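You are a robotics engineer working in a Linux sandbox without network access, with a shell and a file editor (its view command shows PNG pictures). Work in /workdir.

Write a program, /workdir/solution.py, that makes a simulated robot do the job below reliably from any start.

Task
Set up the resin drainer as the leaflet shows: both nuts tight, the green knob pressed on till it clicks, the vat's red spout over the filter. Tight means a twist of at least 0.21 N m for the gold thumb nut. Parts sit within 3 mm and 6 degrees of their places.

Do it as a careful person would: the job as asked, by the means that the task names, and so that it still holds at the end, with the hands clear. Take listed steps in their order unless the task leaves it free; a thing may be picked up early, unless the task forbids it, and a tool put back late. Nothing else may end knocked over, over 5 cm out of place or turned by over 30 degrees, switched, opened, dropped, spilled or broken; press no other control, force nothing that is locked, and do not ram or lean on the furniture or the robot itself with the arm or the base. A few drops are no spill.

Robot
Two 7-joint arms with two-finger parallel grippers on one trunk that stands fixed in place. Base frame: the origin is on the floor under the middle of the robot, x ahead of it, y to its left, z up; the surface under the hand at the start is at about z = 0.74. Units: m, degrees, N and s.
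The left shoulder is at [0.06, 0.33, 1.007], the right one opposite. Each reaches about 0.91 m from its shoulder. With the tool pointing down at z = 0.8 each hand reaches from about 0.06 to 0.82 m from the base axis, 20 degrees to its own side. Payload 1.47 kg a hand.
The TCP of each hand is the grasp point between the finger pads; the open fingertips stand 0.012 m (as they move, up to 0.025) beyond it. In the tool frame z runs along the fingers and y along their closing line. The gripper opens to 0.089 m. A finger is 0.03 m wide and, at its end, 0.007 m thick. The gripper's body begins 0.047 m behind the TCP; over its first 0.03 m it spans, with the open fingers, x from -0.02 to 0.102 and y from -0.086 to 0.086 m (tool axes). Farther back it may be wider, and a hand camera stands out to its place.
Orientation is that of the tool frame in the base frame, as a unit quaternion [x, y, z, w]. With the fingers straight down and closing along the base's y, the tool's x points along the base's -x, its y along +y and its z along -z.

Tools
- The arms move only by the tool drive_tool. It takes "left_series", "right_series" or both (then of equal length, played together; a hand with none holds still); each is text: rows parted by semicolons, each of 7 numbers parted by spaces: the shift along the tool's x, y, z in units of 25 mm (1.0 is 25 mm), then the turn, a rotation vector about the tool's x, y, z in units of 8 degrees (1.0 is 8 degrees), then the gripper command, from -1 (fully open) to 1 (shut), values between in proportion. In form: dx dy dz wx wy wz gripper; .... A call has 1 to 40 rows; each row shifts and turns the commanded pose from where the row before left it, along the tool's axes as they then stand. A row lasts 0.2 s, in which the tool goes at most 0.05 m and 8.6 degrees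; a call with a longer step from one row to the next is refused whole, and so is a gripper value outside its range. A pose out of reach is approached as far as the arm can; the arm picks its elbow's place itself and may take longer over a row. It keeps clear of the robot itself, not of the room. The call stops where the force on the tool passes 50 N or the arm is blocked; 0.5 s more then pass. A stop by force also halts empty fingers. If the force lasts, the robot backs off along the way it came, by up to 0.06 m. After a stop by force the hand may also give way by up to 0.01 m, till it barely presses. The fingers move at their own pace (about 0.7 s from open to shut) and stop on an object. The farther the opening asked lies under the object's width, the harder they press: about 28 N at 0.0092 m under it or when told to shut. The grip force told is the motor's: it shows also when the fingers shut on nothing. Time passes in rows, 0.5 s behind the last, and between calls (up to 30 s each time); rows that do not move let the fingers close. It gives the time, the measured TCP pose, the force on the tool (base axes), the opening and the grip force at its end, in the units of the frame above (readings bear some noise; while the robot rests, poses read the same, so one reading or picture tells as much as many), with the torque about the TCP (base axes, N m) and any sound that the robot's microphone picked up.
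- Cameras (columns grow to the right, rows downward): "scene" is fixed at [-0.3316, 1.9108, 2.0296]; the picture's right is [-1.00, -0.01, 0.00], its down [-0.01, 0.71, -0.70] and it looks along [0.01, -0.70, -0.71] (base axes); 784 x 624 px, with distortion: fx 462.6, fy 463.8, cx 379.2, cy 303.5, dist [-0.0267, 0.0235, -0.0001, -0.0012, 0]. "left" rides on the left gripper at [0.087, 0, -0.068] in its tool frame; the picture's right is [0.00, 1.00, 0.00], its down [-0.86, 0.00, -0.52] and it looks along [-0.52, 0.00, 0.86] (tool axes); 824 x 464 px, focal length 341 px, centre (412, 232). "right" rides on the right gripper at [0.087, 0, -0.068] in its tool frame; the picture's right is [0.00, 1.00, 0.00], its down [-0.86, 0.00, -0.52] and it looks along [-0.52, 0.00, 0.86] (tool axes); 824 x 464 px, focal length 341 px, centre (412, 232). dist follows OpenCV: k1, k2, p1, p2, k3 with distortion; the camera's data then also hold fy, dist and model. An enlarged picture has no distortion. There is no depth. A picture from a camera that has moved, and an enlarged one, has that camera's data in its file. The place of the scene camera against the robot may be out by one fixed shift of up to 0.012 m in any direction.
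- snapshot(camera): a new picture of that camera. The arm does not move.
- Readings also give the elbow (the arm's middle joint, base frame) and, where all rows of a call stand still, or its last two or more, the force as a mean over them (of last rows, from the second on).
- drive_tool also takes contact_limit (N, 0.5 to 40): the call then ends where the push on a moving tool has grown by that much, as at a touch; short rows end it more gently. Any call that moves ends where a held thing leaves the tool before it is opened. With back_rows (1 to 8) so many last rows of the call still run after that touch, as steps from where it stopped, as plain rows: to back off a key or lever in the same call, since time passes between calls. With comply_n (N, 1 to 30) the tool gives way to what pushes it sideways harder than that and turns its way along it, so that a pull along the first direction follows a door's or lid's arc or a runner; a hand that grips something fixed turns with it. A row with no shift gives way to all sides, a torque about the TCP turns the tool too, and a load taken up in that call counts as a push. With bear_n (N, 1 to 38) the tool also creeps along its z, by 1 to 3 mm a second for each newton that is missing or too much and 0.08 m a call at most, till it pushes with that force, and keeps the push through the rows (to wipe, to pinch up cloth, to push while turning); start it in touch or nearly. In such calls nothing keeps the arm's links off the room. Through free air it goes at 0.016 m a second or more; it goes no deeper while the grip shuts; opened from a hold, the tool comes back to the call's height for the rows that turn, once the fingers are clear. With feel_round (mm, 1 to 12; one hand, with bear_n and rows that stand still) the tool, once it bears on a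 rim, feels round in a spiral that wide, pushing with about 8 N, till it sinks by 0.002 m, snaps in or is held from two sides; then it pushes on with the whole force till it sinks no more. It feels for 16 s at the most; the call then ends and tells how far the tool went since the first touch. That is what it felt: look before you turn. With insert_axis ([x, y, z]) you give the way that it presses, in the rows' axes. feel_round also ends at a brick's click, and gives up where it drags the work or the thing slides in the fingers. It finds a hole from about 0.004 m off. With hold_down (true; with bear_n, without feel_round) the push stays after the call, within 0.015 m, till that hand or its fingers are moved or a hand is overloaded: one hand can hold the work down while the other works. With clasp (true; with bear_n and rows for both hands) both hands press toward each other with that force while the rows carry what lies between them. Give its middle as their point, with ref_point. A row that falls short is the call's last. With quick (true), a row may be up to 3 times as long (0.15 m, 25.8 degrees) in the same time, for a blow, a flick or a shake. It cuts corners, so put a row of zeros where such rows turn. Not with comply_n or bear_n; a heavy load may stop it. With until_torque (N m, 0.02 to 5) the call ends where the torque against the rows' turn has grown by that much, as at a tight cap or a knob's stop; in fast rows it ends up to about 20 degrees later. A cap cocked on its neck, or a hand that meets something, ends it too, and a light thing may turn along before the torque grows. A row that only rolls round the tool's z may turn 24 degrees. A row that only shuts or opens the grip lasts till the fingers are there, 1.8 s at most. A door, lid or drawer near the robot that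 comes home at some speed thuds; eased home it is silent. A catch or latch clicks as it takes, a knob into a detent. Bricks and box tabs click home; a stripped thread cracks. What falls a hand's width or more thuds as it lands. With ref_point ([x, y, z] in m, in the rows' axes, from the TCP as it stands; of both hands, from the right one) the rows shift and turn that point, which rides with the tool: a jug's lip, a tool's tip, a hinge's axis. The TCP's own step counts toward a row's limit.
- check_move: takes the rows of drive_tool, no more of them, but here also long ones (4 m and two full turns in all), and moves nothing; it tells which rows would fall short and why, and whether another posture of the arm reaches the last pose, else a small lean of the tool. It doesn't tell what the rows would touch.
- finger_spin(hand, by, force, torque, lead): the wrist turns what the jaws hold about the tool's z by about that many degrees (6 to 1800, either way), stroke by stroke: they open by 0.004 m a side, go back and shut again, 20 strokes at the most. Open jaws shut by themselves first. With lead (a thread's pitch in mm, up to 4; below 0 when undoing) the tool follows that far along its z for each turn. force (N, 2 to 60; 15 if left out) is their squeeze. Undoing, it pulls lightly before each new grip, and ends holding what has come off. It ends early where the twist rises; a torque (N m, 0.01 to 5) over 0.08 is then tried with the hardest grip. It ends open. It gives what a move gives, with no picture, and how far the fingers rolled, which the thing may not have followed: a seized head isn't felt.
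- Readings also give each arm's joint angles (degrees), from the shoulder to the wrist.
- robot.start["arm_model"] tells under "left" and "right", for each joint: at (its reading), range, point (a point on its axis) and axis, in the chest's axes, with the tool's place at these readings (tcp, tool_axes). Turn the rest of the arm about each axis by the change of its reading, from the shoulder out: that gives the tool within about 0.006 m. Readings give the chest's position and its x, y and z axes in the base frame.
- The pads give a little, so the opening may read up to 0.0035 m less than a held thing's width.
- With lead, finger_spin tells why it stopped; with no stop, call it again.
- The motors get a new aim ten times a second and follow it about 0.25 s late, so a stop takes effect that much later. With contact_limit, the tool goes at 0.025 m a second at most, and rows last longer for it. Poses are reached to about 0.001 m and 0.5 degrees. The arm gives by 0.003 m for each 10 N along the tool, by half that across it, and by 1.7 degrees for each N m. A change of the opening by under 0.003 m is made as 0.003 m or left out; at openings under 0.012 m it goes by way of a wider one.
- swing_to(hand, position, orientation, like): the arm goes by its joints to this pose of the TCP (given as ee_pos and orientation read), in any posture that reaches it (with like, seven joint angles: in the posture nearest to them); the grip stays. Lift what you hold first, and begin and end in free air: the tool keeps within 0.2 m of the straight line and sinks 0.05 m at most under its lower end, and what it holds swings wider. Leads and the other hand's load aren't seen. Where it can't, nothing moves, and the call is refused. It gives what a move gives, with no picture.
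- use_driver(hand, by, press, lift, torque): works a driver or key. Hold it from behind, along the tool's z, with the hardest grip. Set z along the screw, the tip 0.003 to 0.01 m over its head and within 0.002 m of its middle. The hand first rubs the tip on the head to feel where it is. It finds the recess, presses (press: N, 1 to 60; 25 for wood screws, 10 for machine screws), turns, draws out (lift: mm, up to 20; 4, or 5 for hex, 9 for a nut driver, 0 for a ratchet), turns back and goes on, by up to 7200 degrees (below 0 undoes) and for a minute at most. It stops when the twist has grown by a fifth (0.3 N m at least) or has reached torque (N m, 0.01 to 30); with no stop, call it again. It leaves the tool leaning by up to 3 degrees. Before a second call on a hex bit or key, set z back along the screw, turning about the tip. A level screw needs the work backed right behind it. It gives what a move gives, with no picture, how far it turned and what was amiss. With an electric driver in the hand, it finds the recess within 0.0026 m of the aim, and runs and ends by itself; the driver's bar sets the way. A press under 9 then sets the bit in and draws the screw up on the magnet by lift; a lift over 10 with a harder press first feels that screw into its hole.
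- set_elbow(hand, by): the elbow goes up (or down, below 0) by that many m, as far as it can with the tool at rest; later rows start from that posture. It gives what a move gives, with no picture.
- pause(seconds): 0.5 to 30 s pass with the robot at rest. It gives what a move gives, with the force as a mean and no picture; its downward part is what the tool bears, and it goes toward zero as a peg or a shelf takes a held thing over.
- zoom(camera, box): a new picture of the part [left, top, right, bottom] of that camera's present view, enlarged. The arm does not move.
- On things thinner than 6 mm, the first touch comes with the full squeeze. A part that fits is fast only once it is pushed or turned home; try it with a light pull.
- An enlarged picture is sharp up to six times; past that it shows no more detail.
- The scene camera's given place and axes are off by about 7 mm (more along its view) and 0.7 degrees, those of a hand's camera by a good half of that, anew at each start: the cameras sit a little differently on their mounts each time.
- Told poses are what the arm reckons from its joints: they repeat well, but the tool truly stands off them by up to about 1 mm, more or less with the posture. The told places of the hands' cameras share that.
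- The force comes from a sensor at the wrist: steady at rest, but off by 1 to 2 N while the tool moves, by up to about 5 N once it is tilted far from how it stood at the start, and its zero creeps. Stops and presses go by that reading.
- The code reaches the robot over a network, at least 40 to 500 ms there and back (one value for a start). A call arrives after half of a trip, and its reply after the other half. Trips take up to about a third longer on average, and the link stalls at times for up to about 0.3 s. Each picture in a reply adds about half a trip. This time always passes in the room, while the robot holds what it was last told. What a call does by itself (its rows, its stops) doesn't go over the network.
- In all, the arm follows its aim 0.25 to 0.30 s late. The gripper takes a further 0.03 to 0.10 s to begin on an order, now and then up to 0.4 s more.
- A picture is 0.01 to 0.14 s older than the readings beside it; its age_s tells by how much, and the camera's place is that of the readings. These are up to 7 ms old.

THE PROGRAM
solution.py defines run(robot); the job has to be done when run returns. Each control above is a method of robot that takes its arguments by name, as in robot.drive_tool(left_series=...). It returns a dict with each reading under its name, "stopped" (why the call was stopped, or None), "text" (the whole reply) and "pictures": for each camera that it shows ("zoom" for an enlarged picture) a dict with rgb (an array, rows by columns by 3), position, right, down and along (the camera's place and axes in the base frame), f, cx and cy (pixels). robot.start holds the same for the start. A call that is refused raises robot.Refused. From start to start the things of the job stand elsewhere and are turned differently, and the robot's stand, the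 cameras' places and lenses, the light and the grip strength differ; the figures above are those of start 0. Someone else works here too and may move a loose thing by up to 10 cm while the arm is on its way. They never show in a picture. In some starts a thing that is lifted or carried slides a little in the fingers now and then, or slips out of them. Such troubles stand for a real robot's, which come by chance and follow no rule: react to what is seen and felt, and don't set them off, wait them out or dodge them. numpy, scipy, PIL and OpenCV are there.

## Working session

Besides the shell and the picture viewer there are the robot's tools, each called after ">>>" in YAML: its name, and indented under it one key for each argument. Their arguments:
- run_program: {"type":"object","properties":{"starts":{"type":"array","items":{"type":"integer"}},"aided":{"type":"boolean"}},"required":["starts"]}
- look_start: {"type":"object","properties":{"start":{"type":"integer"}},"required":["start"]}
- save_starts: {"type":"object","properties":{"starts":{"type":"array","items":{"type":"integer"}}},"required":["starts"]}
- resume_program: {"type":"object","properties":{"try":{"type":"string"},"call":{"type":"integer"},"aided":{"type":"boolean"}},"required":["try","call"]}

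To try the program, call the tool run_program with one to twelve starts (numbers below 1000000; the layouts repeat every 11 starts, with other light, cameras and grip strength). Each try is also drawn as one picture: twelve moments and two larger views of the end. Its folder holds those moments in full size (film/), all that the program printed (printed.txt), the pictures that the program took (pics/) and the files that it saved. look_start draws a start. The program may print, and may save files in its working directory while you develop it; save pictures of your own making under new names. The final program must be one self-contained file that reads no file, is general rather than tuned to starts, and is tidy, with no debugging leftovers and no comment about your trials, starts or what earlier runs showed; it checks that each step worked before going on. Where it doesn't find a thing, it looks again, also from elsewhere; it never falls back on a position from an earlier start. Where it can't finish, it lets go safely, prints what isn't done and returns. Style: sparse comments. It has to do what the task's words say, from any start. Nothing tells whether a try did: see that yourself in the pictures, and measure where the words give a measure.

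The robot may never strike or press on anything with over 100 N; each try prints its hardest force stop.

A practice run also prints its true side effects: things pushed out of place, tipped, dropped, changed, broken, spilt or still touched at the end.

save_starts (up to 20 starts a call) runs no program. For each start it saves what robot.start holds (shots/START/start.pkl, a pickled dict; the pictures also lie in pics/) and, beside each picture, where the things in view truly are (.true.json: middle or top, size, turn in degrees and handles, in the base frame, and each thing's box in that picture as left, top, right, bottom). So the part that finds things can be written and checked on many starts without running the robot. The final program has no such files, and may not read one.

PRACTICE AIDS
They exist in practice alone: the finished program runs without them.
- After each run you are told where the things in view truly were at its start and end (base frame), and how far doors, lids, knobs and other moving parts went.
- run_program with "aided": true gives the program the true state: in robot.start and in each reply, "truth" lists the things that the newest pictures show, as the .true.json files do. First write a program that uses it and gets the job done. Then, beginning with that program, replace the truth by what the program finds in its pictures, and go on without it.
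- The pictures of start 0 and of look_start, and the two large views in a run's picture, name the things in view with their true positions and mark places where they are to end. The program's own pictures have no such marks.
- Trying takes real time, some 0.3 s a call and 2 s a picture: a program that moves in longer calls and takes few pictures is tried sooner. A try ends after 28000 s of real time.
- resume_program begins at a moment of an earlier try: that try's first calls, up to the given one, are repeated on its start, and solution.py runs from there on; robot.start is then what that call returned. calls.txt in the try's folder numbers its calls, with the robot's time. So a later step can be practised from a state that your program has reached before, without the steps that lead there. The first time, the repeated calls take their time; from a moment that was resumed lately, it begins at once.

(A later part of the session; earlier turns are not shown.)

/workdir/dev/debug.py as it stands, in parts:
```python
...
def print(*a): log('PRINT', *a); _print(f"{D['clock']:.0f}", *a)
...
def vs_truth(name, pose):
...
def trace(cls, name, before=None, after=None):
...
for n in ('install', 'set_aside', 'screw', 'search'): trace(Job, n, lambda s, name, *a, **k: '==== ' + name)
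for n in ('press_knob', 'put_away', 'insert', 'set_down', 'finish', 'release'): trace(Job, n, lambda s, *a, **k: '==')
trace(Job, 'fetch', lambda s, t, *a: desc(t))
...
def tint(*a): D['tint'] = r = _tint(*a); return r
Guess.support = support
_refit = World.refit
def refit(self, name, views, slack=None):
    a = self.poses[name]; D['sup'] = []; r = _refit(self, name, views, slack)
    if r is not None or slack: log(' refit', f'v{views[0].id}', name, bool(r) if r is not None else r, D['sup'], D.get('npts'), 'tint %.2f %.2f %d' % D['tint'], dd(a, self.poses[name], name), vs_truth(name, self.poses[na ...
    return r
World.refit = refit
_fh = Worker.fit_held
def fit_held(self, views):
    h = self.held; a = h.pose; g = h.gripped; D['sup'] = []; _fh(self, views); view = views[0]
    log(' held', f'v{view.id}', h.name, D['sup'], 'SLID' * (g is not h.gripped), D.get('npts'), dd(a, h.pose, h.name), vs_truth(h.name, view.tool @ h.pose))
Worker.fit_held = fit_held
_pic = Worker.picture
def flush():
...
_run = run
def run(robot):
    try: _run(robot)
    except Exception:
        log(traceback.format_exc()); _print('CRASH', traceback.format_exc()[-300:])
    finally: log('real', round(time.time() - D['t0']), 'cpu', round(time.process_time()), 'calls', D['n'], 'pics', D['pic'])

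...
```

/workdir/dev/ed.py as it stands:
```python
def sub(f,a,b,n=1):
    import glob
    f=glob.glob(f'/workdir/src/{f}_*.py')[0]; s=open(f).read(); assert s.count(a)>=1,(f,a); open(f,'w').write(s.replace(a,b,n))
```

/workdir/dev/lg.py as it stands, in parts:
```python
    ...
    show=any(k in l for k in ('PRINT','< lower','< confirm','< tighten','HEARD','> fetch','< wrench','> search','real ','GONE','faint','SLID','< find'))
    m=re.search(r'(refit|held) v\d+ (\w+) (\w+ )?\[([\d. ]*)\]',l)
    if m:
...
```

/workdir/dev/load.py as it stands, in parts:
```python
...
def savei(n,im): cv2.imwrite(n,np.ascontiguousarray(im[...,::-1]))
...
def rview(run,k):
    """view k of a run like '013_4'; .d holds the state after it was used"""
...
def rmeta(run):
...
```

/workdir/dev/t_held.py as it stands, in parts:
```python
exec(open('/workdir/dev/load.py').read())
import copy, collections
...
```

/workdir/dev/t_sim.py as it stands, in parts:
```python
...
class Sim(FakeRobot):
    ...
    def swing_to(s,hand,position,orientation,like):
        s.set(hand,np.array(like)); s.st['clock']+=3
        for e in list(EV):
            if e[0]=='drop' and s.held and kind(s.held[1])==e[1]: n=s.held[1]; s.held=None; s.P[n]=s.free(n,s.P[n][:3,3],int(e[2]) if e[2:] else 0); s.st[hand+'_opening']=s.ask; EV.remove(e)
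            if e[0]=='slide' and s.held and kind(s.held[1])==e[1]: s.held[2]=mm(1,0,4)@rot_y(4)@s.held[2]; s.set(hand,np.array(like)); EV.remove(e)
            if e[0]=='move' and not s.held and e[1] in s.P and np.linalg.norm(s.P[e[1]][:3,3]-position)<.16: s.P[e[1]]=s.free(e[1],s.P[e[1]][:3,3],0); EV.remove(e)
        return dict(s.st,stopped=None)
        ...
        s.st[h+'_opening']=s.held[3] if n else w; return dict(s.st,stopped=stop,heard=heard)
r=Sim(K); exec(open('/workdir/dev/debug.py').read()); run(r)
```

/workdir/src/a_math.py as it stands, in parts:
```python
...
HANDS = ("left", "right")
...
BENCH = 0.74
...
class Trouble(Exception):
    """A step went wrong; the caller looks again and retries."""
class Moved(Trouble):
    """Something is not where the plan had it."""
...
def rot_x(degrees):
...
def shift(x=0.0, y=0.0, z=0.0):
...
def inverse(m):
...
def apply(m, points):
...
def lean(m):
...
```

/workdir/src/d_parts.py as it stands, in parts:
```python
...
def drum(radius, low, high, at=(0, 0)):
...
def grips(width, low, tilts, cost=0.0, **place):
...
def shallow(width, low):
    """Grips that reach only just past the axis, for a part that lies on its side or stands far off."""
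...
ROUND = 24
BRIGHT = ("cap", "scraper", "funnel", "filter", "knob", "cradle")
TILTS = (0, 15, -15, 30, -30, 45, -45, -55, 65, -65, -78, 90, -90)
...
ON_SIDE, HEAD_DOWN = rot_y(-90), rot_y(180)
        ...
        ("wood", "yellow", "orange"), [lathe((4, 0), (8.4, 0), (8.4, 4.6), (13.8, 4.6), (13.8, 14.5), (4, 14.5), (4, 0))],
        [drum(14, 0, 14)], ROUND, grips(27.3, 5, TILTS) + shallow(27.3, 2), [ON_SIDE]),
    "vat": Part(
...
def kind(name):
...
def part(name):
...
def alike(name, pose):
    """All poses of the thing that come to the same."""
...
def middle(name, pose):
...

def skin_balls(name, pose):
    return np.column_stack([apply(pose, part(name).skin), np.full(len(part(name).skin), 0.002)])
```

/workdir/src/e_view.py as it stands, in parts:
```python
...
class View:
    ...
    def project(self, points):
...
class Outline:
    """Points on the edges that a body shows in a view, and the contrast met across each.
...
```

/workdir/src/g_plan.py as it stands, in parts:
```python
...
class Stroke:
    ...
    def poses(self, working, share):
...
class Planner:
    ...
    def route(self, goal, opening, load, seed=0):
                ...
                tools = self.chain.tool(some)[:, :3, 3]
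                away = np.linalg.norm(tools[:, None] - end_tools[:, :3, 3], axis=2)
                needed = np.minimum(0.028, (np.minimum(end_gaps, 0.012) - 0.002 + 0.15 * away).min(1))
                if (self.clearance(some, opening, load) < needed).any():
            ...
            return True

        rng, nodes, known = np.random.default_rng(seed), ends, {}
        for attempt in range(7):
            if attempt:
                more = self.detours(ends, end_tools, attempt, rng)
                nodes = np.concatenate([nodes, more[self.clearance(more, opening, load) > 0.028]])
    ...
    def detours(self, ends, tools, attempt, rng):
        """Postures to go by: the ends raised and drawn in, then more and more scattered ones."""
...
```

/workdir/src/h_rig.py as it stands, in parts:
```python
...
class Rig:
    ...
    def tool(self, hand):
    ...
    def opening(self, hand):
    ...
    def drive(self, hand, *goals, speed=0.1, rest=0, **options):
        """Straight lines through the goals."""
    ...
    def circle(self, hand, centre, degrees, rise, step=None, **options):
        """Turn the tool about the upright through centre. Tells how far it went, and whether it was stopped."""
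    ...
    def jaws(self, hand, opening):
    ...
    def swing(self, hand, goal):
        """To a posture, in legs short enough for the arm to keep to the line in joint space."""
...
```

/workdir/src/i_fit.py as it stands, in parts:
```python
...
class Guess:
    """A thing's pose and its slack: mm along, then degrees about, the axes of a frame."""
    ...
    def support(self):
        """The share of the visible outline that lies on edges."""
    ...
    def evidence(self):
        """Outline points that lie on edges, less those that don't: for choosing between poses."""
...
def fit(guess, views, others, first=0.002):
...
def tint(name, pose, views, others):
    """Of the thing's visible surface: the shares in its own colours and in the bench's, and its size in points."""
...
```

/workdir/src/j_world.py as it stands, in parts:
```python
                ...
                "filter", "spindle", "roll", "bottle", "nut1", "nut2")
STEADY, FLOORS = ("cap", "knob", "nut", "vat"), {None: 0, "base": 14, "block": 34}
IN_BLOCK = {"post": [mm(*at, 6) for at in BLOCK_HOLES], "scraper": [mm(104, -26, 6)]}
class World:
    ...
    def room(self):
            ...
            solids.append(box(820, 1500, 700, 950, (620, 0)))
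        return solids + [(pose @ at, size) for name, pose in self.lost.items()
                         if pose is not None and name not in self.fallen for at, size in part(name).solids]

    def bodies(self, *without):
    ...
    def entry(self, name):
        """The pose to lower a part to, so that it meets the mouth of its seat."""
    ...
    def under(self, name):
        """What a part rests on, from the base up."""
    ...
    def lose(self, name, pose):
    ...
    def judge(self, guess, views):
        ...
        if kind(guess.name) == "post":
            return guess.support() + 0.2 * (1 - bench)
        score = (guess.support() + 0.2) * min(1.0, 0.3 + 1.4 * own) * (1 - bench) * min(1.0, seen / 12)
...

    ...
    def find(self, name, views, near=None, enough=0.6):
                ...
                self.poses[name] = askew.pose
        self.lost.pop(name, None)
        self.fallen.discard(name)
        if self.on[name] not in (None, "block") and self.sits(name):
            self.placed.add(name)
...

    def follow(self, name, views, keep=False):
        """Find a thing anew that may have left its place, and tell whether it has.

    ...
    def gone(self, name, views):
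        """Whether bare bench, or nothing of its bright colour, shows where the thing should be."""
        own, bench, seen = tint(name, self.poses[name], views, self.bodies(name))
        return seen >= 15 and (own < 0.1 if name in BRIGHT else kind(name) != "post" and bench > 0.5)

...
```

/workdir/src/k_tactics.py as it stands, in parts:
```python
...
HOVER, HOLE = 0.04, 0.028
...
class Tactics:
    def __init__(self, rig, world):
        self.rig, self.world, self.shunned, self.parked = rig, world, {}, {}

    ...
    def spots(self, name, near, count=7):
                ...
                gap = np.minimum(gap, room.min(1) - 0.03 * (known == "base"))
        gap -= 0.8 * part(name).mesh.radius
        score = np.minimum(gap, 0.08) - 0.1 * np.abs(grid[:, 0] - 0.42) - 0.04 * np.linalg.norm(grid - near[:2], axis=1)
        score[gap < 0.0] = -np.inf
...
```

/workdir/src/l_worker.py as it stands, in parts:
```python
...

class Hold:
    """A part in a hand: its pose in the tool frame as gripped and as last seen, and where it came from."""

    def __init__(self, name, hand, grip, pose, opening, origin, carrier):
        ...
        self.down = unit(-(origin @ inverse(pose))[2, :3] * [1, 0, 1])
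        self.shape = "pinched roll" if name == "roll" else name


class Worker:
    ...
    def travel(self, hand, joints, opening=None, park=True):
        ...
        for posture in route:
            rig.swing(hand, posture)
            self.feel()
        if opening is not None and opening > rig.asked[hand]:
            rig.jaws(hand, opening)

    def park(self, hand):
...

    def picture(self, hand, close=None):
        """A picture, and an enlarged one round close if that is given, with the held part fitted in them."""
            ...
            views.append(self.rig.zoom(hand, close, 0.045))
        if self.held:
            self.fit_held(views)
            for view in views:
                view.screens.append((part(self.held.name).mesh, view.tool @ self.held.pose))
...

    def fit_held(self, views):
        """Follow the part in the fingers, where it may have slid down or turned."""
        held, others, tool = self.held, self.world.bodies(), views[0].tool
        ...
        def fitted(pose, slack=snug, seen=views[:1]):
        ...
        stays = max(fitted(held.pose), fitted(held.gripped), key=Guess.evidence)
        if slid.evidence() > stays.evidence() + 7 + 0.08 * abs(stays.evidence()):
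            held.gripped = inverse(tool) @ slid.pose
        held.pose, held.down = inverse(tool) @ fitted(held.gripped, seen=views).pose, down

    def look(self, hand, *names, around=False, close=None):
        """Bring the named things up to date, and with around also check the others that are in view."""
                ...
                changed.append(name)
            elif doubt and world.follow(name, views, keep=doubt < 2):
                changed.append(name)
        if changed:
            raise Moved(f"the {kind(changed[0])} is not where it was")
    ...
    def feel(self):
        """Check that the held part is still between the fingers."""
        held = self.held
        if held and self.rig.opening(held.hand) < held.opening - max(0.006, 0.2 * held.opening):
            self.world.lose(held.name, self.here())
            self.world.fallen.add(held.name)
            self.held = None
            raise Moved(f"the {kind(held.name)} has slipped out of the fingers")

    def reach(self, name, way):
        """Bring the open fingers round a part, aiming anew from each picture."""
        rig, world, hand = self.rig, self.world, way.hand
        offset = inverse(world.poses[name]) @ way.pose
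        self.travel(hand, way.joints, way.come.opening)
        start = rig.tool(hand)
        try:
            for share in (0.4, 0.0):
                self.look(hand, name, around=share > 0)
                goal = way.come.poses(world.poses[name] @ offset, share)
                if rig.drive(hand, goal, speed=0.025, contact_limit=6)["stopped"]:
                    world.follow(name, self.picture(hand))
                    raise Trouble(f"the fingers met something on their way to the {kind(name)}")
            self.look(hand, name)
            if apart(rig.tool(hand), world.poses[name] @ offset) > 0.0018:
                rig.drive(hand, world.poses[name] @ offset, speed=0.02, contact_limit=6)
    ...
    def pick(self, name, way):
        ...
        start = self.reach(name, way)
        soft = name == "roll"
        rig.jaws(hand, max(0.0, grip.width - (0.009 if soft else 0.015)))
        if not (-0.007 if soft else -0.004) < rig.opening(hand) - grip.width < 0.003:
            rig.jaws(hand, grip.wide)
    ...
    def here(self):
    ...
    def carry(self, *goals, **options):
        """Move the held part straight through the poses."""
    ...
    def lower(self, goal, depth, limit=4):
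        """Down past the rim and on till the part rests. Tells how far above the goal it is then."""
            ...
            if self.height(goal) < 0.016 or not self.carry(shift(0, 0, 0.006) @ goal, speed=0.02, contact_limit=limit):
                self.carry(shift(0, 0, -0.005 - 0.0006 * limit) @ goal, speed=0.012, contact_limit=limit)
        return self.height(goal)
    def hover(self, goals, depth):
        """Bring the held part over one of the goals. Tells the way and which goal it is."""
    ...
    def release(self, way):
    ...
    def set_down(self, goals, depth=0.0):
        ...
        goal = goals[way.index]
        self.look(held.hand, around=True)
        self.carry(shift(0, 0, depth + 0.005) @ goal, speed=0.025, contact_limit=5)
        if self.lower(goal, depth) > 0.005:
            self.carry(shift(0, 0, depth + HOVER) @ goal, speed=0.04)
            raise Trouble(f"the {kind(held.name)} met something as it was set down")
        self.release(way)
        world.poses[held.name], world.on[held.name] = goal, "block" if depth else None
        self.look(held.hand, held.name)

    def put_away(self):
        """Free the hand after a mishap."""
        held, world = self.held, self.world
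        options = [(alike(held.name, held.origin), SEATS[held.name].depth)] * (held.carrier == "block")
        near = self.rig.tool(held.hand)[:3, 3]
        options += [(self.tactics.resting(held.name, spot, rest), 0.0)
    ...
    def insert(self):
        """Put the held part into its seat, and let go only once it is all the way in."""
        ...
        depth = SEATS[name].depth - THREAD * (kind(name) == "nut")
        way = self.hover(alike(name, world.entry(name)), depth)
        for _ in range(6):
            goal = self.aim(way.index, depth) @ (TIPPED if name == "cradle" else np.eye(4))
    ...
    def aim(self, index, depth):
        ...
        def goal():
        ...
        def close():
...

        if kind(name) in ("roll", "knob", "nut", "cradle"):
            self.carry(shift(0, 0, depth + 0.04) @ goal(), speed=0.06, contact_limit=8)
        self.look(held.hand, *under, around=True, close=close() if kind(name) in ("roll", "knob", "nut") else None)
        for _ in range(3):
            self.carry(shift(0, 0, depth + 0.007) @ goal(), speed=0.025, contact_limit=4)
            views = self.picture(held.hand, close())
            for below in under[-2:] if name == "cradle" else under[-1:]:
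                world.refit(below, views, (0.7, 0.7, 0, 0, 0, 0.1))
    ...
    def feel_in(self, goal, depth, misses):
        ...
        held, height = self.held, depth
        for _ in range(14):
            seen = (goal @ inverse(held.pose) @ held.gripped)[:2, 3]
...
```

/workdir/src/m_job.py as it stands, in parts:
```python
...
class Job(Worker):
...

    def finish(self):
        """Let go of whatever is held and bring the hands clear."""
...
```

```bash
cd /workdir; cat > /tmp/e2.py <<'E'
exec(open('/workdir/dev/ed.py').read())
sub('d','''grips(27.3, 5, TILTS) + shallow(27.3, 2), [ON_SIDE]),''','''grips(27.3, 5, TILTS) + shallow(27.3, 2), [ON_SIDE, HEAD_DOWN]),''')
sub('d','''        [drum(14, 0, 14)], ROUND''','''        [drum(14, 0, 14.5)], ROUND''')
sub('d','''def skin_balls(name, pose):''','''def span(name, pose):
    """The heights of the thing's lowest and highest points."""
    heights = apply(pose, part(name).mesh.points)[:, 2]
    return heights.min(), heights.max()


def skin_balls(name, pose):''')
sub('j','''STEADY, FLOORS = ("cap", "knob", "nut", "vat"), {None: 0, "base": 14, "block": 34}''','''STEADY, REVERSIBLE = ("cap", "knob", "nut", "vat"), ("cap", "knob", "nut", "post", "spindle")
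FLOORS = {None: 0, "base": 14, "block": 34}''')
sub('j','''        return solids + [(pose @ at, size) for name, pose in self.lost.items()
                         if pose is not None and name not in self.fallen for at, size in part(name).solids]''','''        return solids + [(pose @ at, size) for name, pose in self.lost.items() if pose is not None
                         for at, size in part(name).solids]''')
sub('j','''            return guess.support() + 0.2 * (1 - bench)''','''            return (guess.support() + 0.2 * (1 - bench)) * min(1.0, seen / 16)''')
sub('j','''        self.lost.pop(name, None)
        self.fallen.discard(name)
''','''        self.lost.pop(name, None)
        self.turn_round(name, views)
''')
sub('j','''    def follow(self, name''','''    def turn_round(self, name, views):
        """Check which way round a part lies that has tumbled. Tells whether it was taken the wrong way."""
        pose, body = self.poses[name], part(name).solids[0][0]
        flipped = pose @ body @ rot_x(180) @ inverse(body)
        tumbled = name in self.fallen or lean(pose) > 10
        if not tumbled or self.on.get(name) or kind(name) not in REVERSIBLE or span(name, flipped)[0] < BENCH - 0.003:
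            return False
        same, turned = (fit(Guess(name, at, (3, 3, 0, 0, 0, 2), shift(*middle(name, at))), views, self.bodies(name))
                        for at in (pose, flipped))
        if turned.evidence() > same.evidence() + 4:
            self.poses[name] = turned.pose
        return self.poses[name] is not pose

    def follow(self, name''')
sub('j','''        """Whether bare bench, or nothing of its bright colour, shows where the thing should be."""
        own, bench, seen = tint(name, self.poses[name], views, self.bodies(name))
        return seen >= 15 and (own < 0.1 if name in BRIGHT else kind(name) != "post" and bench > 0.5)''','''        """Whether neither its colour nor its outline shows where the thing should be."""
        pose, others = self.poses[name], self.bodies(name)
        own, bench, seen = tint(name, pose, views, others)
        if seen < 15 or not (own < 0.1 if name in BRIGHT else kind(name) != "post" and bench > 0.5):
            return False
        return bench > 0.7 or fit(Guess(name, pose, (0.7, 0.7, 0.3, 0, 0, 0)), views, others).support() < 0.6''')

sub('k','''self.rig, self.world, self.shunned, self.parked = rig, world, {}, {}''','''self.rig, self.world, self.shunned, self.parked, self.blocked = rig, world, {}, {}, []''')
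sub('k','''        gap -= 0.8 * part(name).mesh.radius
''','''        for spot in self.blocked:
            gap = np.minimum(gap, np.linalg.norm(grid - spot, axis=1) - 0.05)
        gap -= 0.8 * part(name).mesh.radius
''')

sub('l','''

class Hold:''','''SQUEEZE = {"roll": 0.009, "post": 0.0105}


class Hold:''')
sub('l','''        self.shape = "pinched roll" if name == "roll" else name
''','''        self.shape = "pinched roll" if name == "roll" else name
        self.tries, self.met = 0, []
''')
sub('l','''            rig.swing(hand, posture)
            self.feel()
''','''            try:
                rig.swing(hand, posture)
            finally:
                self.feel()
''')
sub('l','''    def picture(self, hand, close=None):''','''    def picture(self, hand, close=None, felt=0.0):''')
sub('l','''            self.fit_held(views)
''','''            self.fit_held(views, felt)
''')
sub('l','''    def fit_held(self, views):
        """Follow the part in the fingers, where it may have slid down or turned."""''','''    def fit_held(self, views, felt=0.0):
        """Follow the part in the fingers, where it may have slid down or turned. felt: how much too early it touched."""''')
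sub('l','''        if slid.evidence() > stays.evidence() + 7 + 0.08 * abs(stays.evidence()):
            held.gripped = inverse(tool) @ slid.pose
''','''        touched = fitted(shift(*down * felt) @ held.pose) if felt > 0.005 else stays
        if slid.evidence() > stays.evidence() + 7 + 0.08 * abs(stays.evidence()):
            held.gripped = inverse(tool) @ slid.pose
        elif touched.evidence() > stays.evidence():
            held.gripped = inverse(tool) @ touched.pose
''')
sub('l','''            elif doubt and world.follow(name, views, keep=doubt < 2):
                changed.append(name)
''','''            elif world.follow(name, views, keep=doubt < 2) if doubt else name in names and world.turn_round(name, views):
                changed.append(name)
''')
sub('l','''        held = self.held
        if held and self.rig.opening(held.hand) < held.opening - max(0.006, 0.2 * held.opening):
            self.world.lose(held.name, self.here())
            self.world.fallen.add(held.name)
            self.held = None
            raise Moved(f"the {kind(held.name)} has slipped out of the fingers")
''','''        held = self.held
        if held and self.rig.opening(held.hand) < held.opening - max(0.006, 0.2 * held.opening):
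            self.abandon()
            raise Moved(f"the {kind(held.name)} has slipped out of the fingers")

    def abandon(self):
        """Open the jaws and rise clear of a part that will have to be looked for."""
        held, rig, pose = self.held, self.rig, self.here()
        low, high = span(held.name, pose)
        self.world.lose(held.name, shift(0, 0, BENCH - low) @ pose)
        self.world.fallen.add(held.name)
        self.held = None
        rig.jaws(held.hand, held.grip.wide)
        rise = BENCH + high - low + 0.06 - rig.tool(held.hand)[2, 3]
        rig.drive(held.hand, shift(0, 0, max(rise, 0.03)) @ rig.tool(held.hand), speed=0.06, contact_limit=8)
''')
sub('l','''        soft = name == "roll"
        rig.jaws(hand, max(0.0, grip.width - (0.009 if soft else 0.015)))
        if not (-0.007 if soft else -0.004) <''','''        rig.jaws(hand, max(0.0, grip.width - SQUEEZE.get(kind(name), 0.015)))
        if not (-0.007 if name == "roll" else -0.004) <''')
sub('l','''        self.picture(hand)
        rig.drive(hand, way.go.poses(tool, 1), speed=0.04)
        self.feel()
''','''        lifted = way.go.poses(tool, 1) @ self.held.pose
        self.carry(lifted, speed=0.04)
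        self.picture(hand)
        if self.height(lifted) < -0.008:
            self.carry(shift(0, 0, -self.height(lifted)) @ self.here(), speed=0.04, contact_limit=8)
''')
a=open('/workdir/src/l_worker.py').read()
i=a.index("        self.look(held.hand, around=True)\n        self.carry(shift(0, 0, depth + 0.005)"); j=a.index("        self.release(way)\n        world.poses[held.name], world.on")
a=a[:i]+'''        self.look(held.hand, around=True)
        if not self.carry(shift(0, 0, depth + 0.005) @ goal, speed=0.025, contact_limit=4) or self.height(goal) < depth + 0.008:
            self.lower(goal, depth)
        if self.height(goal) > 0.005:
            self.picture(held.hand, felt=self.height(goal))
        height = self.height(goal)
        if height > 0.005:
            if not depth and any(abs(height - earlier) < 0.004 for earlier in held.met):
                return self.abandon()
            held.met.append(height)
            self.tactics.blocked.append(middle(held.name, goal)[:2])
            self.carry(shift(0, 0, depth + HOVER) @ self.here(), speed=0.04)
            raise Trouble(f"the {kind(held.name)} met something as it was set down")
'''+a[j:]
open('/workdir/src/l_worker.py','w').write(a)
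sub('l','''* (held.carrier == "block")''','''* (held.carrier == "block" and not held.met)''')
sub('l','''        way = self.hover(alike(name, world.entry(name)), depth)
        for _ in range(6):''','''        held.tries += 1
        way = self.hover(alike(name, world.entry(name)), depth)
        for _ in range(8):''')
sub('l','''        if kind(name) in ("roll", "knob", "nut", "cradle"):
            self.carry(shift(0, 0, depth + 0.04) @ goal(), speed=0.06, contact_limit=8)
''','')
sub('l','''            views = self.picture(held.hand, close())
''','''            views = self.picture(held.hand, close(), felt=(self.height(goal()) - depth) * bool(stopped))
''')
sub('l','''            self.carry(shift(0, 0, depth + 0.007) @ goal(), speed=0.025, contact_limit=4)
''','''            stopped = self.carry(shift(0, 0, depth + 0.007) @ goal(), speed=0.025, contact_limit=4)
''')
sub('l','''        for _ in range(14):''','''        for _ in range(7):''')
sub('m','''        if self.held:
            self.put_away()
''','''        if self.held and self.held.name == name and self.held.tries < 2 and set(world.under(name)) <= set(world.poses):
            self.insert()
        elif self.held:
            self.put_away()
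''')
E
python3 /tmp/e2.py; grep -n "def insert" -A62 src/l_worker.py
```

```text
271:    def insert(self):
272-        """Put the held part into its seat, and let go only once it is all the way in."""
273-        held, world, misses = self.held, self.world, []
274-        name, hand = held.name, held.hand
275-        depth = SEATS[name].depth - THREAD * (kind(name) == "nut")
276-        held.tries += 1
277-        way = self.hover(alike(name, world.entry(name)), depth)
278-        for _ in range(8):
279-            goal = self.aim(way.index, depth) @ (TIPPED if name == "cradle" else np.eye(4))
280-            if self.feel_in(goal, depth, misses):
281-                break
282-            self.carry(shift(0, 0, depth + HOVER - self.height(goal)) @ self.here(), speed=0.03)
283-        else:
284-            raise Trouble(f"the {kind(name)} does not go into its place")
285-        if name in ("cradle", "vat"):
286-            self.carry(self.here() @ (mm(0, -7) if name == "vat" else inverse(TIPPED)), speed=0.008, contact_limit=2.5)
287-        self.release(way)
288-        world.poses[name] = world.entry(name) if kind(name) == "nut" else alike(name, world.seat(name))[way.index]
289-        world.placed.add(name)
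290-        world.on[name] = SEATS[name].parent
291-        self.confirm(hand, name)
292-
293-    def aim(self, index, depth):
294-        """Come down to just over the seat, picture by picture. Tells the pose to lower the part to."""
295-        held, world = self.held, self.world
296-        name, under = held.name, world.under(held.name)
297-
298-        def goal():
299-            return alike(name, world.entry(name))[index]
300-
301-        def close():
302-            return None if name in ("cradle", "vat") else goal()[:3, 3] + Z * depth
303-
304-        self.look(held.hand, *under, around=True, close=close() if kind(name) in ("roll", "knob", "nut") else None)
305-        for _ in range(3):
306-            stopped = self.carry(shift(0, 0, depth + 0.007) @ goal(), speed=0.025, contact_limit=4)
307-            views = self.picture(held.hand, close(), felt=(self.height(goal()) - depth) * bool(stopped))
308-            for below in under[-2:] if name == "cradle" else under[-1:]:
309-                world.refit(below, views, (0.7, 0.7, 0, 0, 0, 0.1))
310-            if np.linalg.norm((self.here() - goal())[:2, 3]) < 0.003:
311-                break
312-            self.carry(shift(0, 0, depth + HOVER) @ goal(), speed=0.04)
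313-        return goal()
314-
315-    def feel_in(self, goal, depth, misses):
316-        """Touch down at one likely place after another till the part goes in. Tells whether it did."""
317-        held, height = self.held, depth
318-        for _ in range(7):
319-            seen = (goal @ inverse(held.pose) @ held.gripped)[:2, 3]
320-            aim = shift(*next_try([at[:2] - seen for at in misses if abs(at[2] - height) < 0.003]), 0) @ goal
321-            clear = max(self.height(goal), height + 0.002)
322-            self.carry(shift(0, 0, clear - self.height(goal)) @ self.here(), shift(0, 0, clear) @ aim,
323-                       speed=0.02, contact_limit=6)
324-            height = self.lower(aim, min(depth, clear))
325-            if 0.002 < height < 0.6 * depth:
326-                height = self.lower(aim, 0, 9)
327-            if height < min(0.5 * depth, 0.009):
328-                return True
329-            misses.append(np.append((self.rig.tool(held.hand) @ held.gripped)[:2, 3], height))
330-        return False
331-
332-    def confirm(self, hand, name):
333-        """See that a part which was let go sits where it belongs."""
```

```bash
cd /workdir; cat > /tmp/e3.py <<'E'
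exec(open('/workdir/dev/ed.py').read())
sub('l','''                self.carry(shift(0, 0, -0.005 - 0.0006 * limit) @ goal, speed=0.012, contact_limit=limit)''','''                self.carry(shift(0, 0, -0.012) @ goal, speed=0.012, contact_limit=limit)''')
sub('l','''        rise = BENCH + high - low + 0.06 - rig.tool(held.hand)[2, 3]
        rig.drive(held.hand, shift(0, 0, max(rise, 0.03)) @ rig.tool(held.hand), speed=0.06, contact_limit=8)
''','''        tool = rig.tool(held.hand)
        rig.drive(held.hand, shift(0, 0, high + 0.05 - tool[2, 3]) @ tool, speed=0.06, contact_limit=8)
''')
a=open('/workdir/src/m_job.py').read()
i=a.index("    def finish(self):"); j=a.index("def run(robot):")
a=a[:i]+'''    def let_go(self):
        """The last resort: lower the held part till it rests on something, and open the jaws."""
        drop = span(self.held.name, self.here())[0] - BENCH + 0.03
        self.carry(shift(0, 0, -drop) @ self.here(), speed=0.025, contact_limit=4)
        self.abandon()

    def finish(self):
        """Let go of whatever is held and bring the hands clear."""
        for action in (self.put_away, self.put_away, self.put_away, self.let_go):
            if self.held:
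                attempt(action)
        for hand in HANDS:
            attempt(self.park, hand)


def attempt(action, *arguments):
    try:
        action(*arguments)
    except Trouble as trouble:
        print(trouble)


'''+a[j:]
open('/workdir/src/m_job.py','w').write(a)
sub('g','''        for attempt in range(7):
            if attempt:
                more = self.detours(ends, end_tools, attempt, rng)''','''        for level in range(7):
            if level:
                more = self.detours(ends, end_tools, level, rng)''')
a=open('/workdir/src/g_plan.py').read().replace('attempt','level'); open('/workdir/src/g_plan.py','w').write(a)
a=open('/workdir/dev/debug.py').read()
a=a.replace("def fit_held(self, views):","def fit_held(self, views, felt=0.0):").replace("D['sup'] = []; _fh(self, views); view = views[0]","D['ev'] = []; _fh(self, views, felt); view = views[0]")
a=a.replace("""h.name, D['sup'], 'SLID' * (g is not h.gripped), D.get('npts'),""","""h.name, D['ev'][-4:], 'SLID' * (g is not h.gripped), f'felt {felt * 1000:.0f}' if felt else '',""")
a=a.replace("def picture(self, hand, close=None):\n    flush(); v = _pic(self, hand, close)","def picture(self, hand, close=None, felt=0.0):\n    flush(); v = _pic(self, hand, close, felt)")
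a=a.replace("Guess.support = support\n","""Guess.support = support
_evi = Guess.evidence
def evidence(self): r = _evi(self); D.setdefault('ev', []).append(round(float(r))); return r
Guess.evidence = evidence
trace(World, 'turn_round', None, lambda s, r, name, v: f"{name} FLIP {D['ev'][-2:]} {vs_truth(name, s.poses[name])}" if r else None)
""")
a=a.replace("'finish', 'release')","'finish', 'release', 'abandon')")
open('/workdir/dev/debug.py','w').write(a)
a=open('/workdir/dev/lg.py').read().replace(r"\[([\d. ]*)\]',l)",r"\[([-\d. ]*)\]',l)").replace("'SLID',","'SLID','felt','FLIP','NOROUTE',")
open('/workdir/dev/lg.py','w').write(a)
E
python3 /tmp/e3.py; ls /tmp/w*.pkl | head -3; sed -i "s/s.held\[2\]=mm(1,0,4)@rot_y(4)@s.held\[2\]/s.held[2]=inverse(s.T(hand))@mm(z=-24)@s.T(hand)@s.held[2]/" dev/t_sim.py
export OMP_NUM_THREADS=1; (timeout 560 python3 dev/t_sim.py 0 drop:nut:2 slide:scraper drop:post:1 > /tmp/s0.txt 2>&1 &) ; timeout 560 python3 dev/t_sim.py 4 drop:cap:2 slide:post move:knob drop:spindle:1 > /tmp/s4.txt 2>&1; sleep 5; cat /tmp/s0.txt /tmp/s4.txt
```

```text
/tmp/w0.pkl
/tmp/w1.pkl
/tmp/w10.pkl
76 the post has slipped out of the fingers; trying again
718 the knob does not go into its place; trying again
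930 the knob does not go into its place; trying again
930 there is no place to set the knob down; trying again
930 there is no place to set the knob down; trying again
930 there is no place to set the knob down; trying again
930 there is no place to set the knob down; trying again
930 there is no place to set the knob down; trying again
930 there is no place to set the knob down; trying again
930 there is no place to set the knob down; trying again
930 there is no place to set the knob down; trying again
930 there is no place to set the knob down; trying again
930 there is no place to set the knob down; trying again
930 there is no place to set the knob down; trying again
930 there is no place to set the knob down
930 there is no place to set the knob down
930 there is no place to set the knob down
938 Not done: knob, post1, post2, cradle, nut1, nut2, vat
48 the cap has slipped out of the fingers; trying again
61 the cap is not where it was; trying again
61 the cap can't be taken where it seems to be; trying again
132 the knob is not where it was; trying again
189 the spindle has slipped out of the fingers; trying again
969 The drainer is set up.
```

```bash
cd /workdir; python3 dev/lg.py /tmp/sim0/log.txt 0 600 -a | grep -v "#" | awk '$1>60 && $1<135 || $1>470 && $1<560' | cut -c1-150 | head -90;  python3 dev/lg.py /tmp/sim4/log.txt 45 75 -a | grep -v "#"
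```

```text
 60.4 refit v16 post1 True [0.93] 145 tint 0.82 0.00 6 d[0. 0.2 0. ] 0.2deg
 60.4 refit v16 block True [0.67] 352 tint 1.00 0.00 45 d[0.1 0.3 0. ] 0.0deg
 60.4 refit v16 post2 True [0.97] 108 tint 0.82 0.01 19 d[ 0.1 0.3 -0. ] 0.5deg
 63.2 refit v17 post1 True [0.94] 205 tint 0.75 0.00 6 d[-0.2 -0.2 -0. ] 0.0deg
 65.4 refit v18 post1 True [0.92] 243 tint 0.85 0.00 32 d[-0. 0.2 0. ] 0.1deg
 69.4 held v19 post1 [104 104 104 104] d[ 0.3 -0. -0. ] 0.2deg
 69.4 > set_down ==
 72.4 > abandon ==
 76.0 PRINT the post has slipped out of the fingers; trying again
 76.0 > search ==== post1
 79.0 < find post1 0.93 [0.54 0.26 0.75] on None [2s]
 79.0 > install ==== cap
 79.0 > fetch cap l g6(-45) 4.8+0.8=5.6 to [0.64 0.04]
 92.2 refit v21 cap True [0.93] 92 tint 0.98 0.00 27 d[-0.4 -0.2 0. ] 0.0deg
 95.0 refit v22 cap True [1.0] 84 tint 1.00 0.00 27 d[-0.1 -0. 0. ] 0.0deg
 97.2 refit v23 cap True [1.0] 103 tint 1.00 0.00 27 d[-0.1 -0. 0. ] 0.0deg
 100.8 held v24 cap [46 46 46 46] d[ 0.1 -0. -0.1] 0.1deg
 100.8 > insert ==
 106.8 held v25 cap [46 46 46 46] d[ 0.1 0. -0.1] 0.2deg
 106.8 refit v25 base True [0.58] 395 tint 1.00 0.00 15 d[-0.8 -0.3 0. ] 0.0deg
 106.8 refit v25 block True [0.73] 501 tint 1.00 0.00 31 d[-0.3 -0.1 0. ] 0.0deg
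 106.8 refit v25 scraper True [0.86] 211 tint 0.98 0.00 43 d[-0. 0.3 -0. ] 0.4deg
 109.2 held v26 cap [46 46 46 46] d[ 0.1 -0. -0.1] 0.1deg
 109.2 refit v26 base True [0.65] 934 tint 1.00 0.00 23 d[-0. 0.1 0. ] 0.0deg
 114.6 < lower height 0.4 off [ 0. -0.]
 114.6 > release ==
 117.8 refit v28 base True [0.68] 431 tint 1.00 0.00 27 d[0.1 0. 0. ] 0.0deg
 117.8 refit v28 block True [0.83] 337 tint 1.00 0.00 31 d[-0.2 0.1 0. ] 0.1deg
 117.8 refit v28 scraper True [0.87] 223 tint 1.00 0.00 43 d[ 0.2 0.2 -0. ] 0.2deg
 117.8 refit v28 spindle True [1.0] 105 tint 1.00 0.00 10 d[-1. -0.2 0. ] 0.0deg
 117.8 refit v28 cap True [0.91] 94 tint 1.00 0.00 27 d[-0.2 -0.1 1.2] 1.6deg
 117.8 < confirm cap seat d[-0.2 -0.1 1.2] 15.1deg
 117.8 > install ==== scraper
 117.8 > fetch scraper l g0(0) 0.5+0.7=1.2 to [0.69 0.03]
 125.0 refit v29 scraper True [0.97] 105 tint 1.00 0.00 7 d[ 0. -0.5 0. ] 0.4deg
 125.0 refit v29 base True [0.4] 562 tint 1.00 0.00 59 d[ 0.3 -0. -0. ] 0.0deg
 125.0 refit v29 block True [0.55] 453 tint 1.00 0.00 54 d[0.2 0.1 0. ] 0.1deg
 125.0 refit v29 post2 True [0.96] 133 tint 0.82 0.00 11 d[ 0.4 -0.8 0. ] 1.0deg
 125.0 refit v29 spindle True [0.94] 66 tint 1.00 0.00 22 d[ 0.3 -0. 0. ] 0.0deg
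 125.0 refit v29 post1 True [0.72] 247 tint 0.76 0.00 75 d[-0.3 0.2 0. ] 0.0deg
 127.8 refit v30 scraper True [0.97] 142 tint 1.00 0.00 17 d[-0.2 -0.1 0. ] 0.2deg
 130.0 refit v31 scraper True [0.99] 186 tint 1.00 0.00 16 d[-0.2 -0. -0. ] 0.3deg
 134.0 held v32 scraper [50 50 50 50] d[ 0. -0.1 -0. ] 0.1deg
 134.0 > insert ==
 474.4 held v98 filter [143 143 143 143] d[ 0. -0. -0.] 0.2deg
 474.4 refit v98 base True [0.57] 274 tint 1.00 0.00 33 d[-0. -0.2 0. ] 0.0deg
 474.4 refit v98 bottle True [0.68] 73 tint 1.00 0.00 10 d[-0.1 -0.1 0. ] 0.0deg
 474.4 refit v98 funnel True [0.76] 196 tint 1.00 0.00 37 d[-0.3 0.1 -0.4] 15.0deg
 476.8 held v99 filter [142 142 142 142] d[ 0.1 0. -0.1] 0.1deg
 476.8 refit v99 funnel True [0.79] 419 tint 1.00 0.00 40 d[-0.1 0. -0. ] 0.0deg
 484.4 < lower height 0.3 off [-0. 0.]
 484.4 > release ==
 487.8 refit v101 base True [0.56] 271 tint 1.00 0.00 32 d[0. 0. 0.] 0.0deg
 487.8 refit v101 bottle True [0.73] 83 tint 1.00 0.00 7 d[ 0.1 -0. 0. ] 0.0deg
 487.8 refit v101 funnel True [0.92] 97 tint 0.00 0.00 0 d[-0.1 -0.1 -0.1] 0.2deg
 487.8 refit v101 filter True [0.78] 322 tint 1.00 0.00 50 d[0.1 0. 0.6] 0.0deg
 487.8 < confirm filter seat d[0.1 0. 0.6] 45.0deg
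 487.8 > install ==== knob
 487.8 > fetch knob r g4(-30) 1.8+0.5=2.3 to [ 0.48 -0.01]
 495.0 refit v102 knob True [0.54] 158 tint 1.00 0.00 36 d[-0.6 -0.1 0. ] 0.0deg
 495.0 < find knob 0.00
 495.0 refit v102 vat True [0.62] 78 tint 1.00 0.00 2 d[-0.6 -0. 0. ] 0.0deg
 495.0 refit v102 base True [0.62] 232 tint 1.00 0.00 7 d[-0.6 0. 0. ] 0.1deg
 497.8 refit v103 knob True [0.73] 196 tint 1.00 0.00 42 d[-0.1 -0. 0. ] 0.0deg
 500.0 refit v104 knob True [0.75] 209 tint 1.00 0.00 46 d[0. 0. 0.] 0.0deg
 503.6 held v105 knob [49 64 49 49] SLID d[ 6.5 0. -4. ] 5.5deg
 503.6 > insert ==
 509.6 held v106 knob [64 64 64 64] d[-0. -0. -0.] 0.0deg
 509.6 refit v106 base True [0.55] 625 tint 0.98 0.02 43 d[ 0.3 -0. 0. ] 0.0deg
 512.0 held v108 knob [65 65 65 65] d[-0. -0. 0.] 0.0deg
 512.0 refit v108 spindle None [] 625 tint 0.00 0.00 0 d[0. 0. 0.] 0.0deg
 514.6 < lower height 17.9 off [-0. 0.]
 518.8 < lower height 6.9 off [ 0. -0.]
 521.4 < lower height 8.9 off [0. 0.]
 524.0 < lower height 10.9 off [ 0. -0.]
 527.4 < lower height 6.9 off [-0. -0.]
 530.0 < lower height 8.9 off [-0. 0.]
 532.6 < lower height 10.9 off [-0. -0.]
 535.0 held v110 knob [64 64 64 64] d[ 0. 0. -0.] 0.0deg
 535.0 refit v110 base True [0.55] 632 tint 1.00 0.00 44 d[-0. 0. 0.] 0.0deg
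 537.4 held v112 knob [64 64 64 64] d[-0. -0. 0.] 0.0deg
 537.4 refit v112 spindle None [] 632 tint 0.00 0.00 0 d[0. 0. 0.] 0.0deg
 541.4 < lower height 6.9 off [-0. -0.]
 544.0 < lower height 8.9 off [-0. 0.]
 546.6 < lower height 10.9 off [0. 0.]
 550.0 < lower height 6.9 off [ 0. -0.]
 552.6 < lower height 8.9 off [0. 0.]
 555.2 < lower height 10.9 off [ 0. -0.]
 558.6 < lower height 6.9 off [ 0. -0.]
 45.2 > abandon ==
 48.2 PRINT the cap has slipped out of the fingers; trying again
 48.2 > search ==== cap
 51.2 < find cap 1.04 [0.7 0.54 0.75] on None
 51.2 > install ==== cap
 51.2 > fetch cap l g0(0) 0.9+0.4=1.3 to [0.47 0.05]
 54.2 refit v15 cap True [0.84] 101 tint 1.00 0.00 56 d[-0.1 -0.2 0. ] 0.0deg
 54.2 refit v15 block True [0.64] 180 tint 1.00 0.00 19 d[ 0.1 -0.2 0. ] 0.0deg
 54.2 refit v15 post1 True [1.0] 54 tint 0.86 0.00 9 d[-0.1 0.1 -0. ] 0.1deg
 57.0 refit v16 cap True [0.85] 125 tint 0.99 0.00 59 d[-0.1 -0.1 0. ] 0.0deg
 59.2 refit v17 cap True [0.86] 152 tint 0.99 0.00 64 d[-0.1 -0.1 0. ] 0.0deg
 59.2 < turn_round cap FLIP [70 65]
 61.0 PRINT the cap is not where it was; trying again
 61.0 > install ==== cap
 61.0 > set_aside ==== cap
 61.0 PRINT the cap can't be taken where it seems to be; trying again
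 61.0 > search ==== cap
 64.0 < find cap 1.20 [0.7 0.54 0.75] on None
 64.0 > install ==== cap
 64.0 > fetch cap l g1(15) 1.1+0.3=1.4 to [0.47 0.05]
 67.0 refit v19 cap True [0.94] 101 tint 1.00 0.00 62 d[-0.1 -0.2 0. ] 0.0deg
 67.0 refit v19 block True [0.8] 352 tint 1.00 0.00 32 d[-0.2 -0. 0. ] 0.0deg
 69.8 refit v20 cap True [0.94] 125 tint 1.00 0.00 64 d[ 0. -0.1 0. ] 0.0deg
 72.0 refit v21 cap True [0.95] 147 tint 1.00 0.00 64 d[ 0. -0.2 0. ] 0.0deg
```

```bash
cd /workdir; python3 dev/mont.py 2 824 /tmp/sim0/v102_*.jpg /tmp/sim0/v104_*.jpg /tmp/sim0/v105_*.jpg /tmp/sim4/v017_*.jpg
```

```text
(no output)
```

View /tmp/m.png

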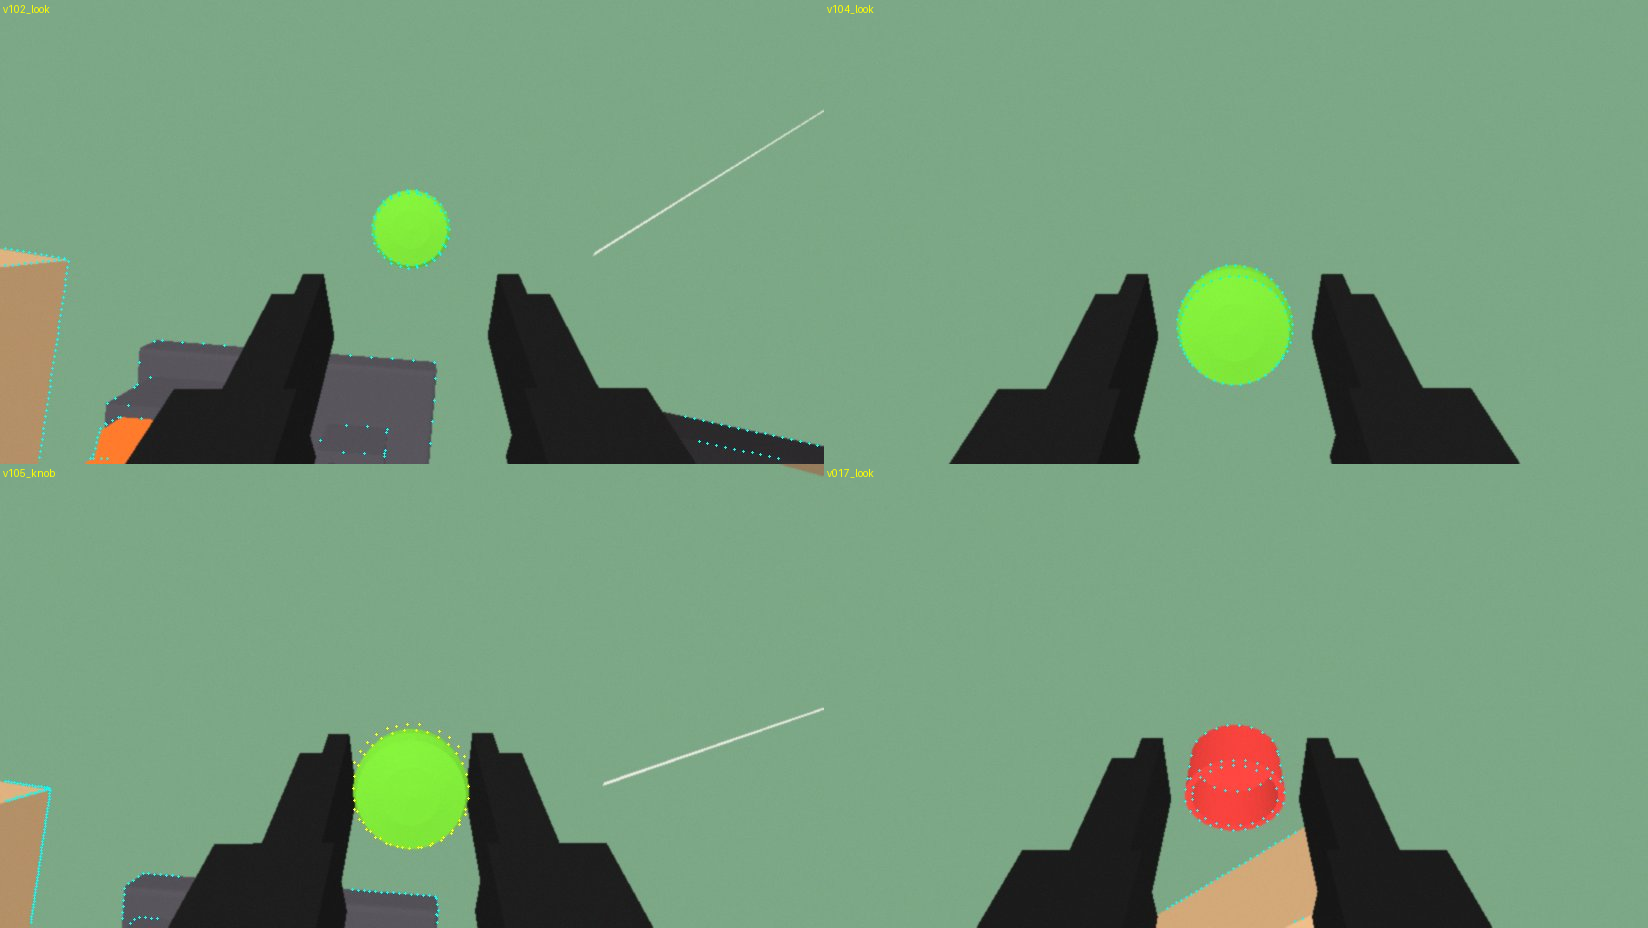

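```bash
cd /workdir; cat > /tmp/a.py <<'E'
exec(open('/workdir/dev/load.py').read())
ims=[]
for run in [f'024_{i}' for i in (11,13,14,15,16,17,18,19,20,21)]:
    ks=[k for k,d in rmeta(run).items() if d['held'] and d['held'][0]=='knob' and d['f']>360]
    if not ks: continue
    v=rview(run,ks[0]); d=v.d; p=v.tool@d['held'][1]; c=v.project(middle('knob',p))[0]; r=int(.028*v.f/v.project(middle('knob',p))[1])
    im=v.rgb.copy(); o=Outline(v,part('knob').mesh,p,[],90)
    for u in v.project(apply(p,o.local))[0]: cv2.circle(im,(int(round(u[0])),int(round(u[1]))),1,(255,0,255),-1)
    im=cv2.getRectSubPix(im,(2*r,2*r),tuple(map(float,c))); im=cv2.resize(im,(330,330),interpolation=cv2.INTER_CUBIC); cv2.putText(im,f"{run} {part('knob').grips[d['held'][2]].tilt}",(3,14),0,.5,(255,255,0)); ims.append(im)
while len(ims)%5: ims.append(ims[0]*0)
savei('/tmp/m.png',np.vstack([np.hstack(ims[i:i+5]) for i in range(0,len(ims),5)]))
E
OMP_NUM_THREADS=1 python3 /tmp/a.py
```

```text
(no output)
```

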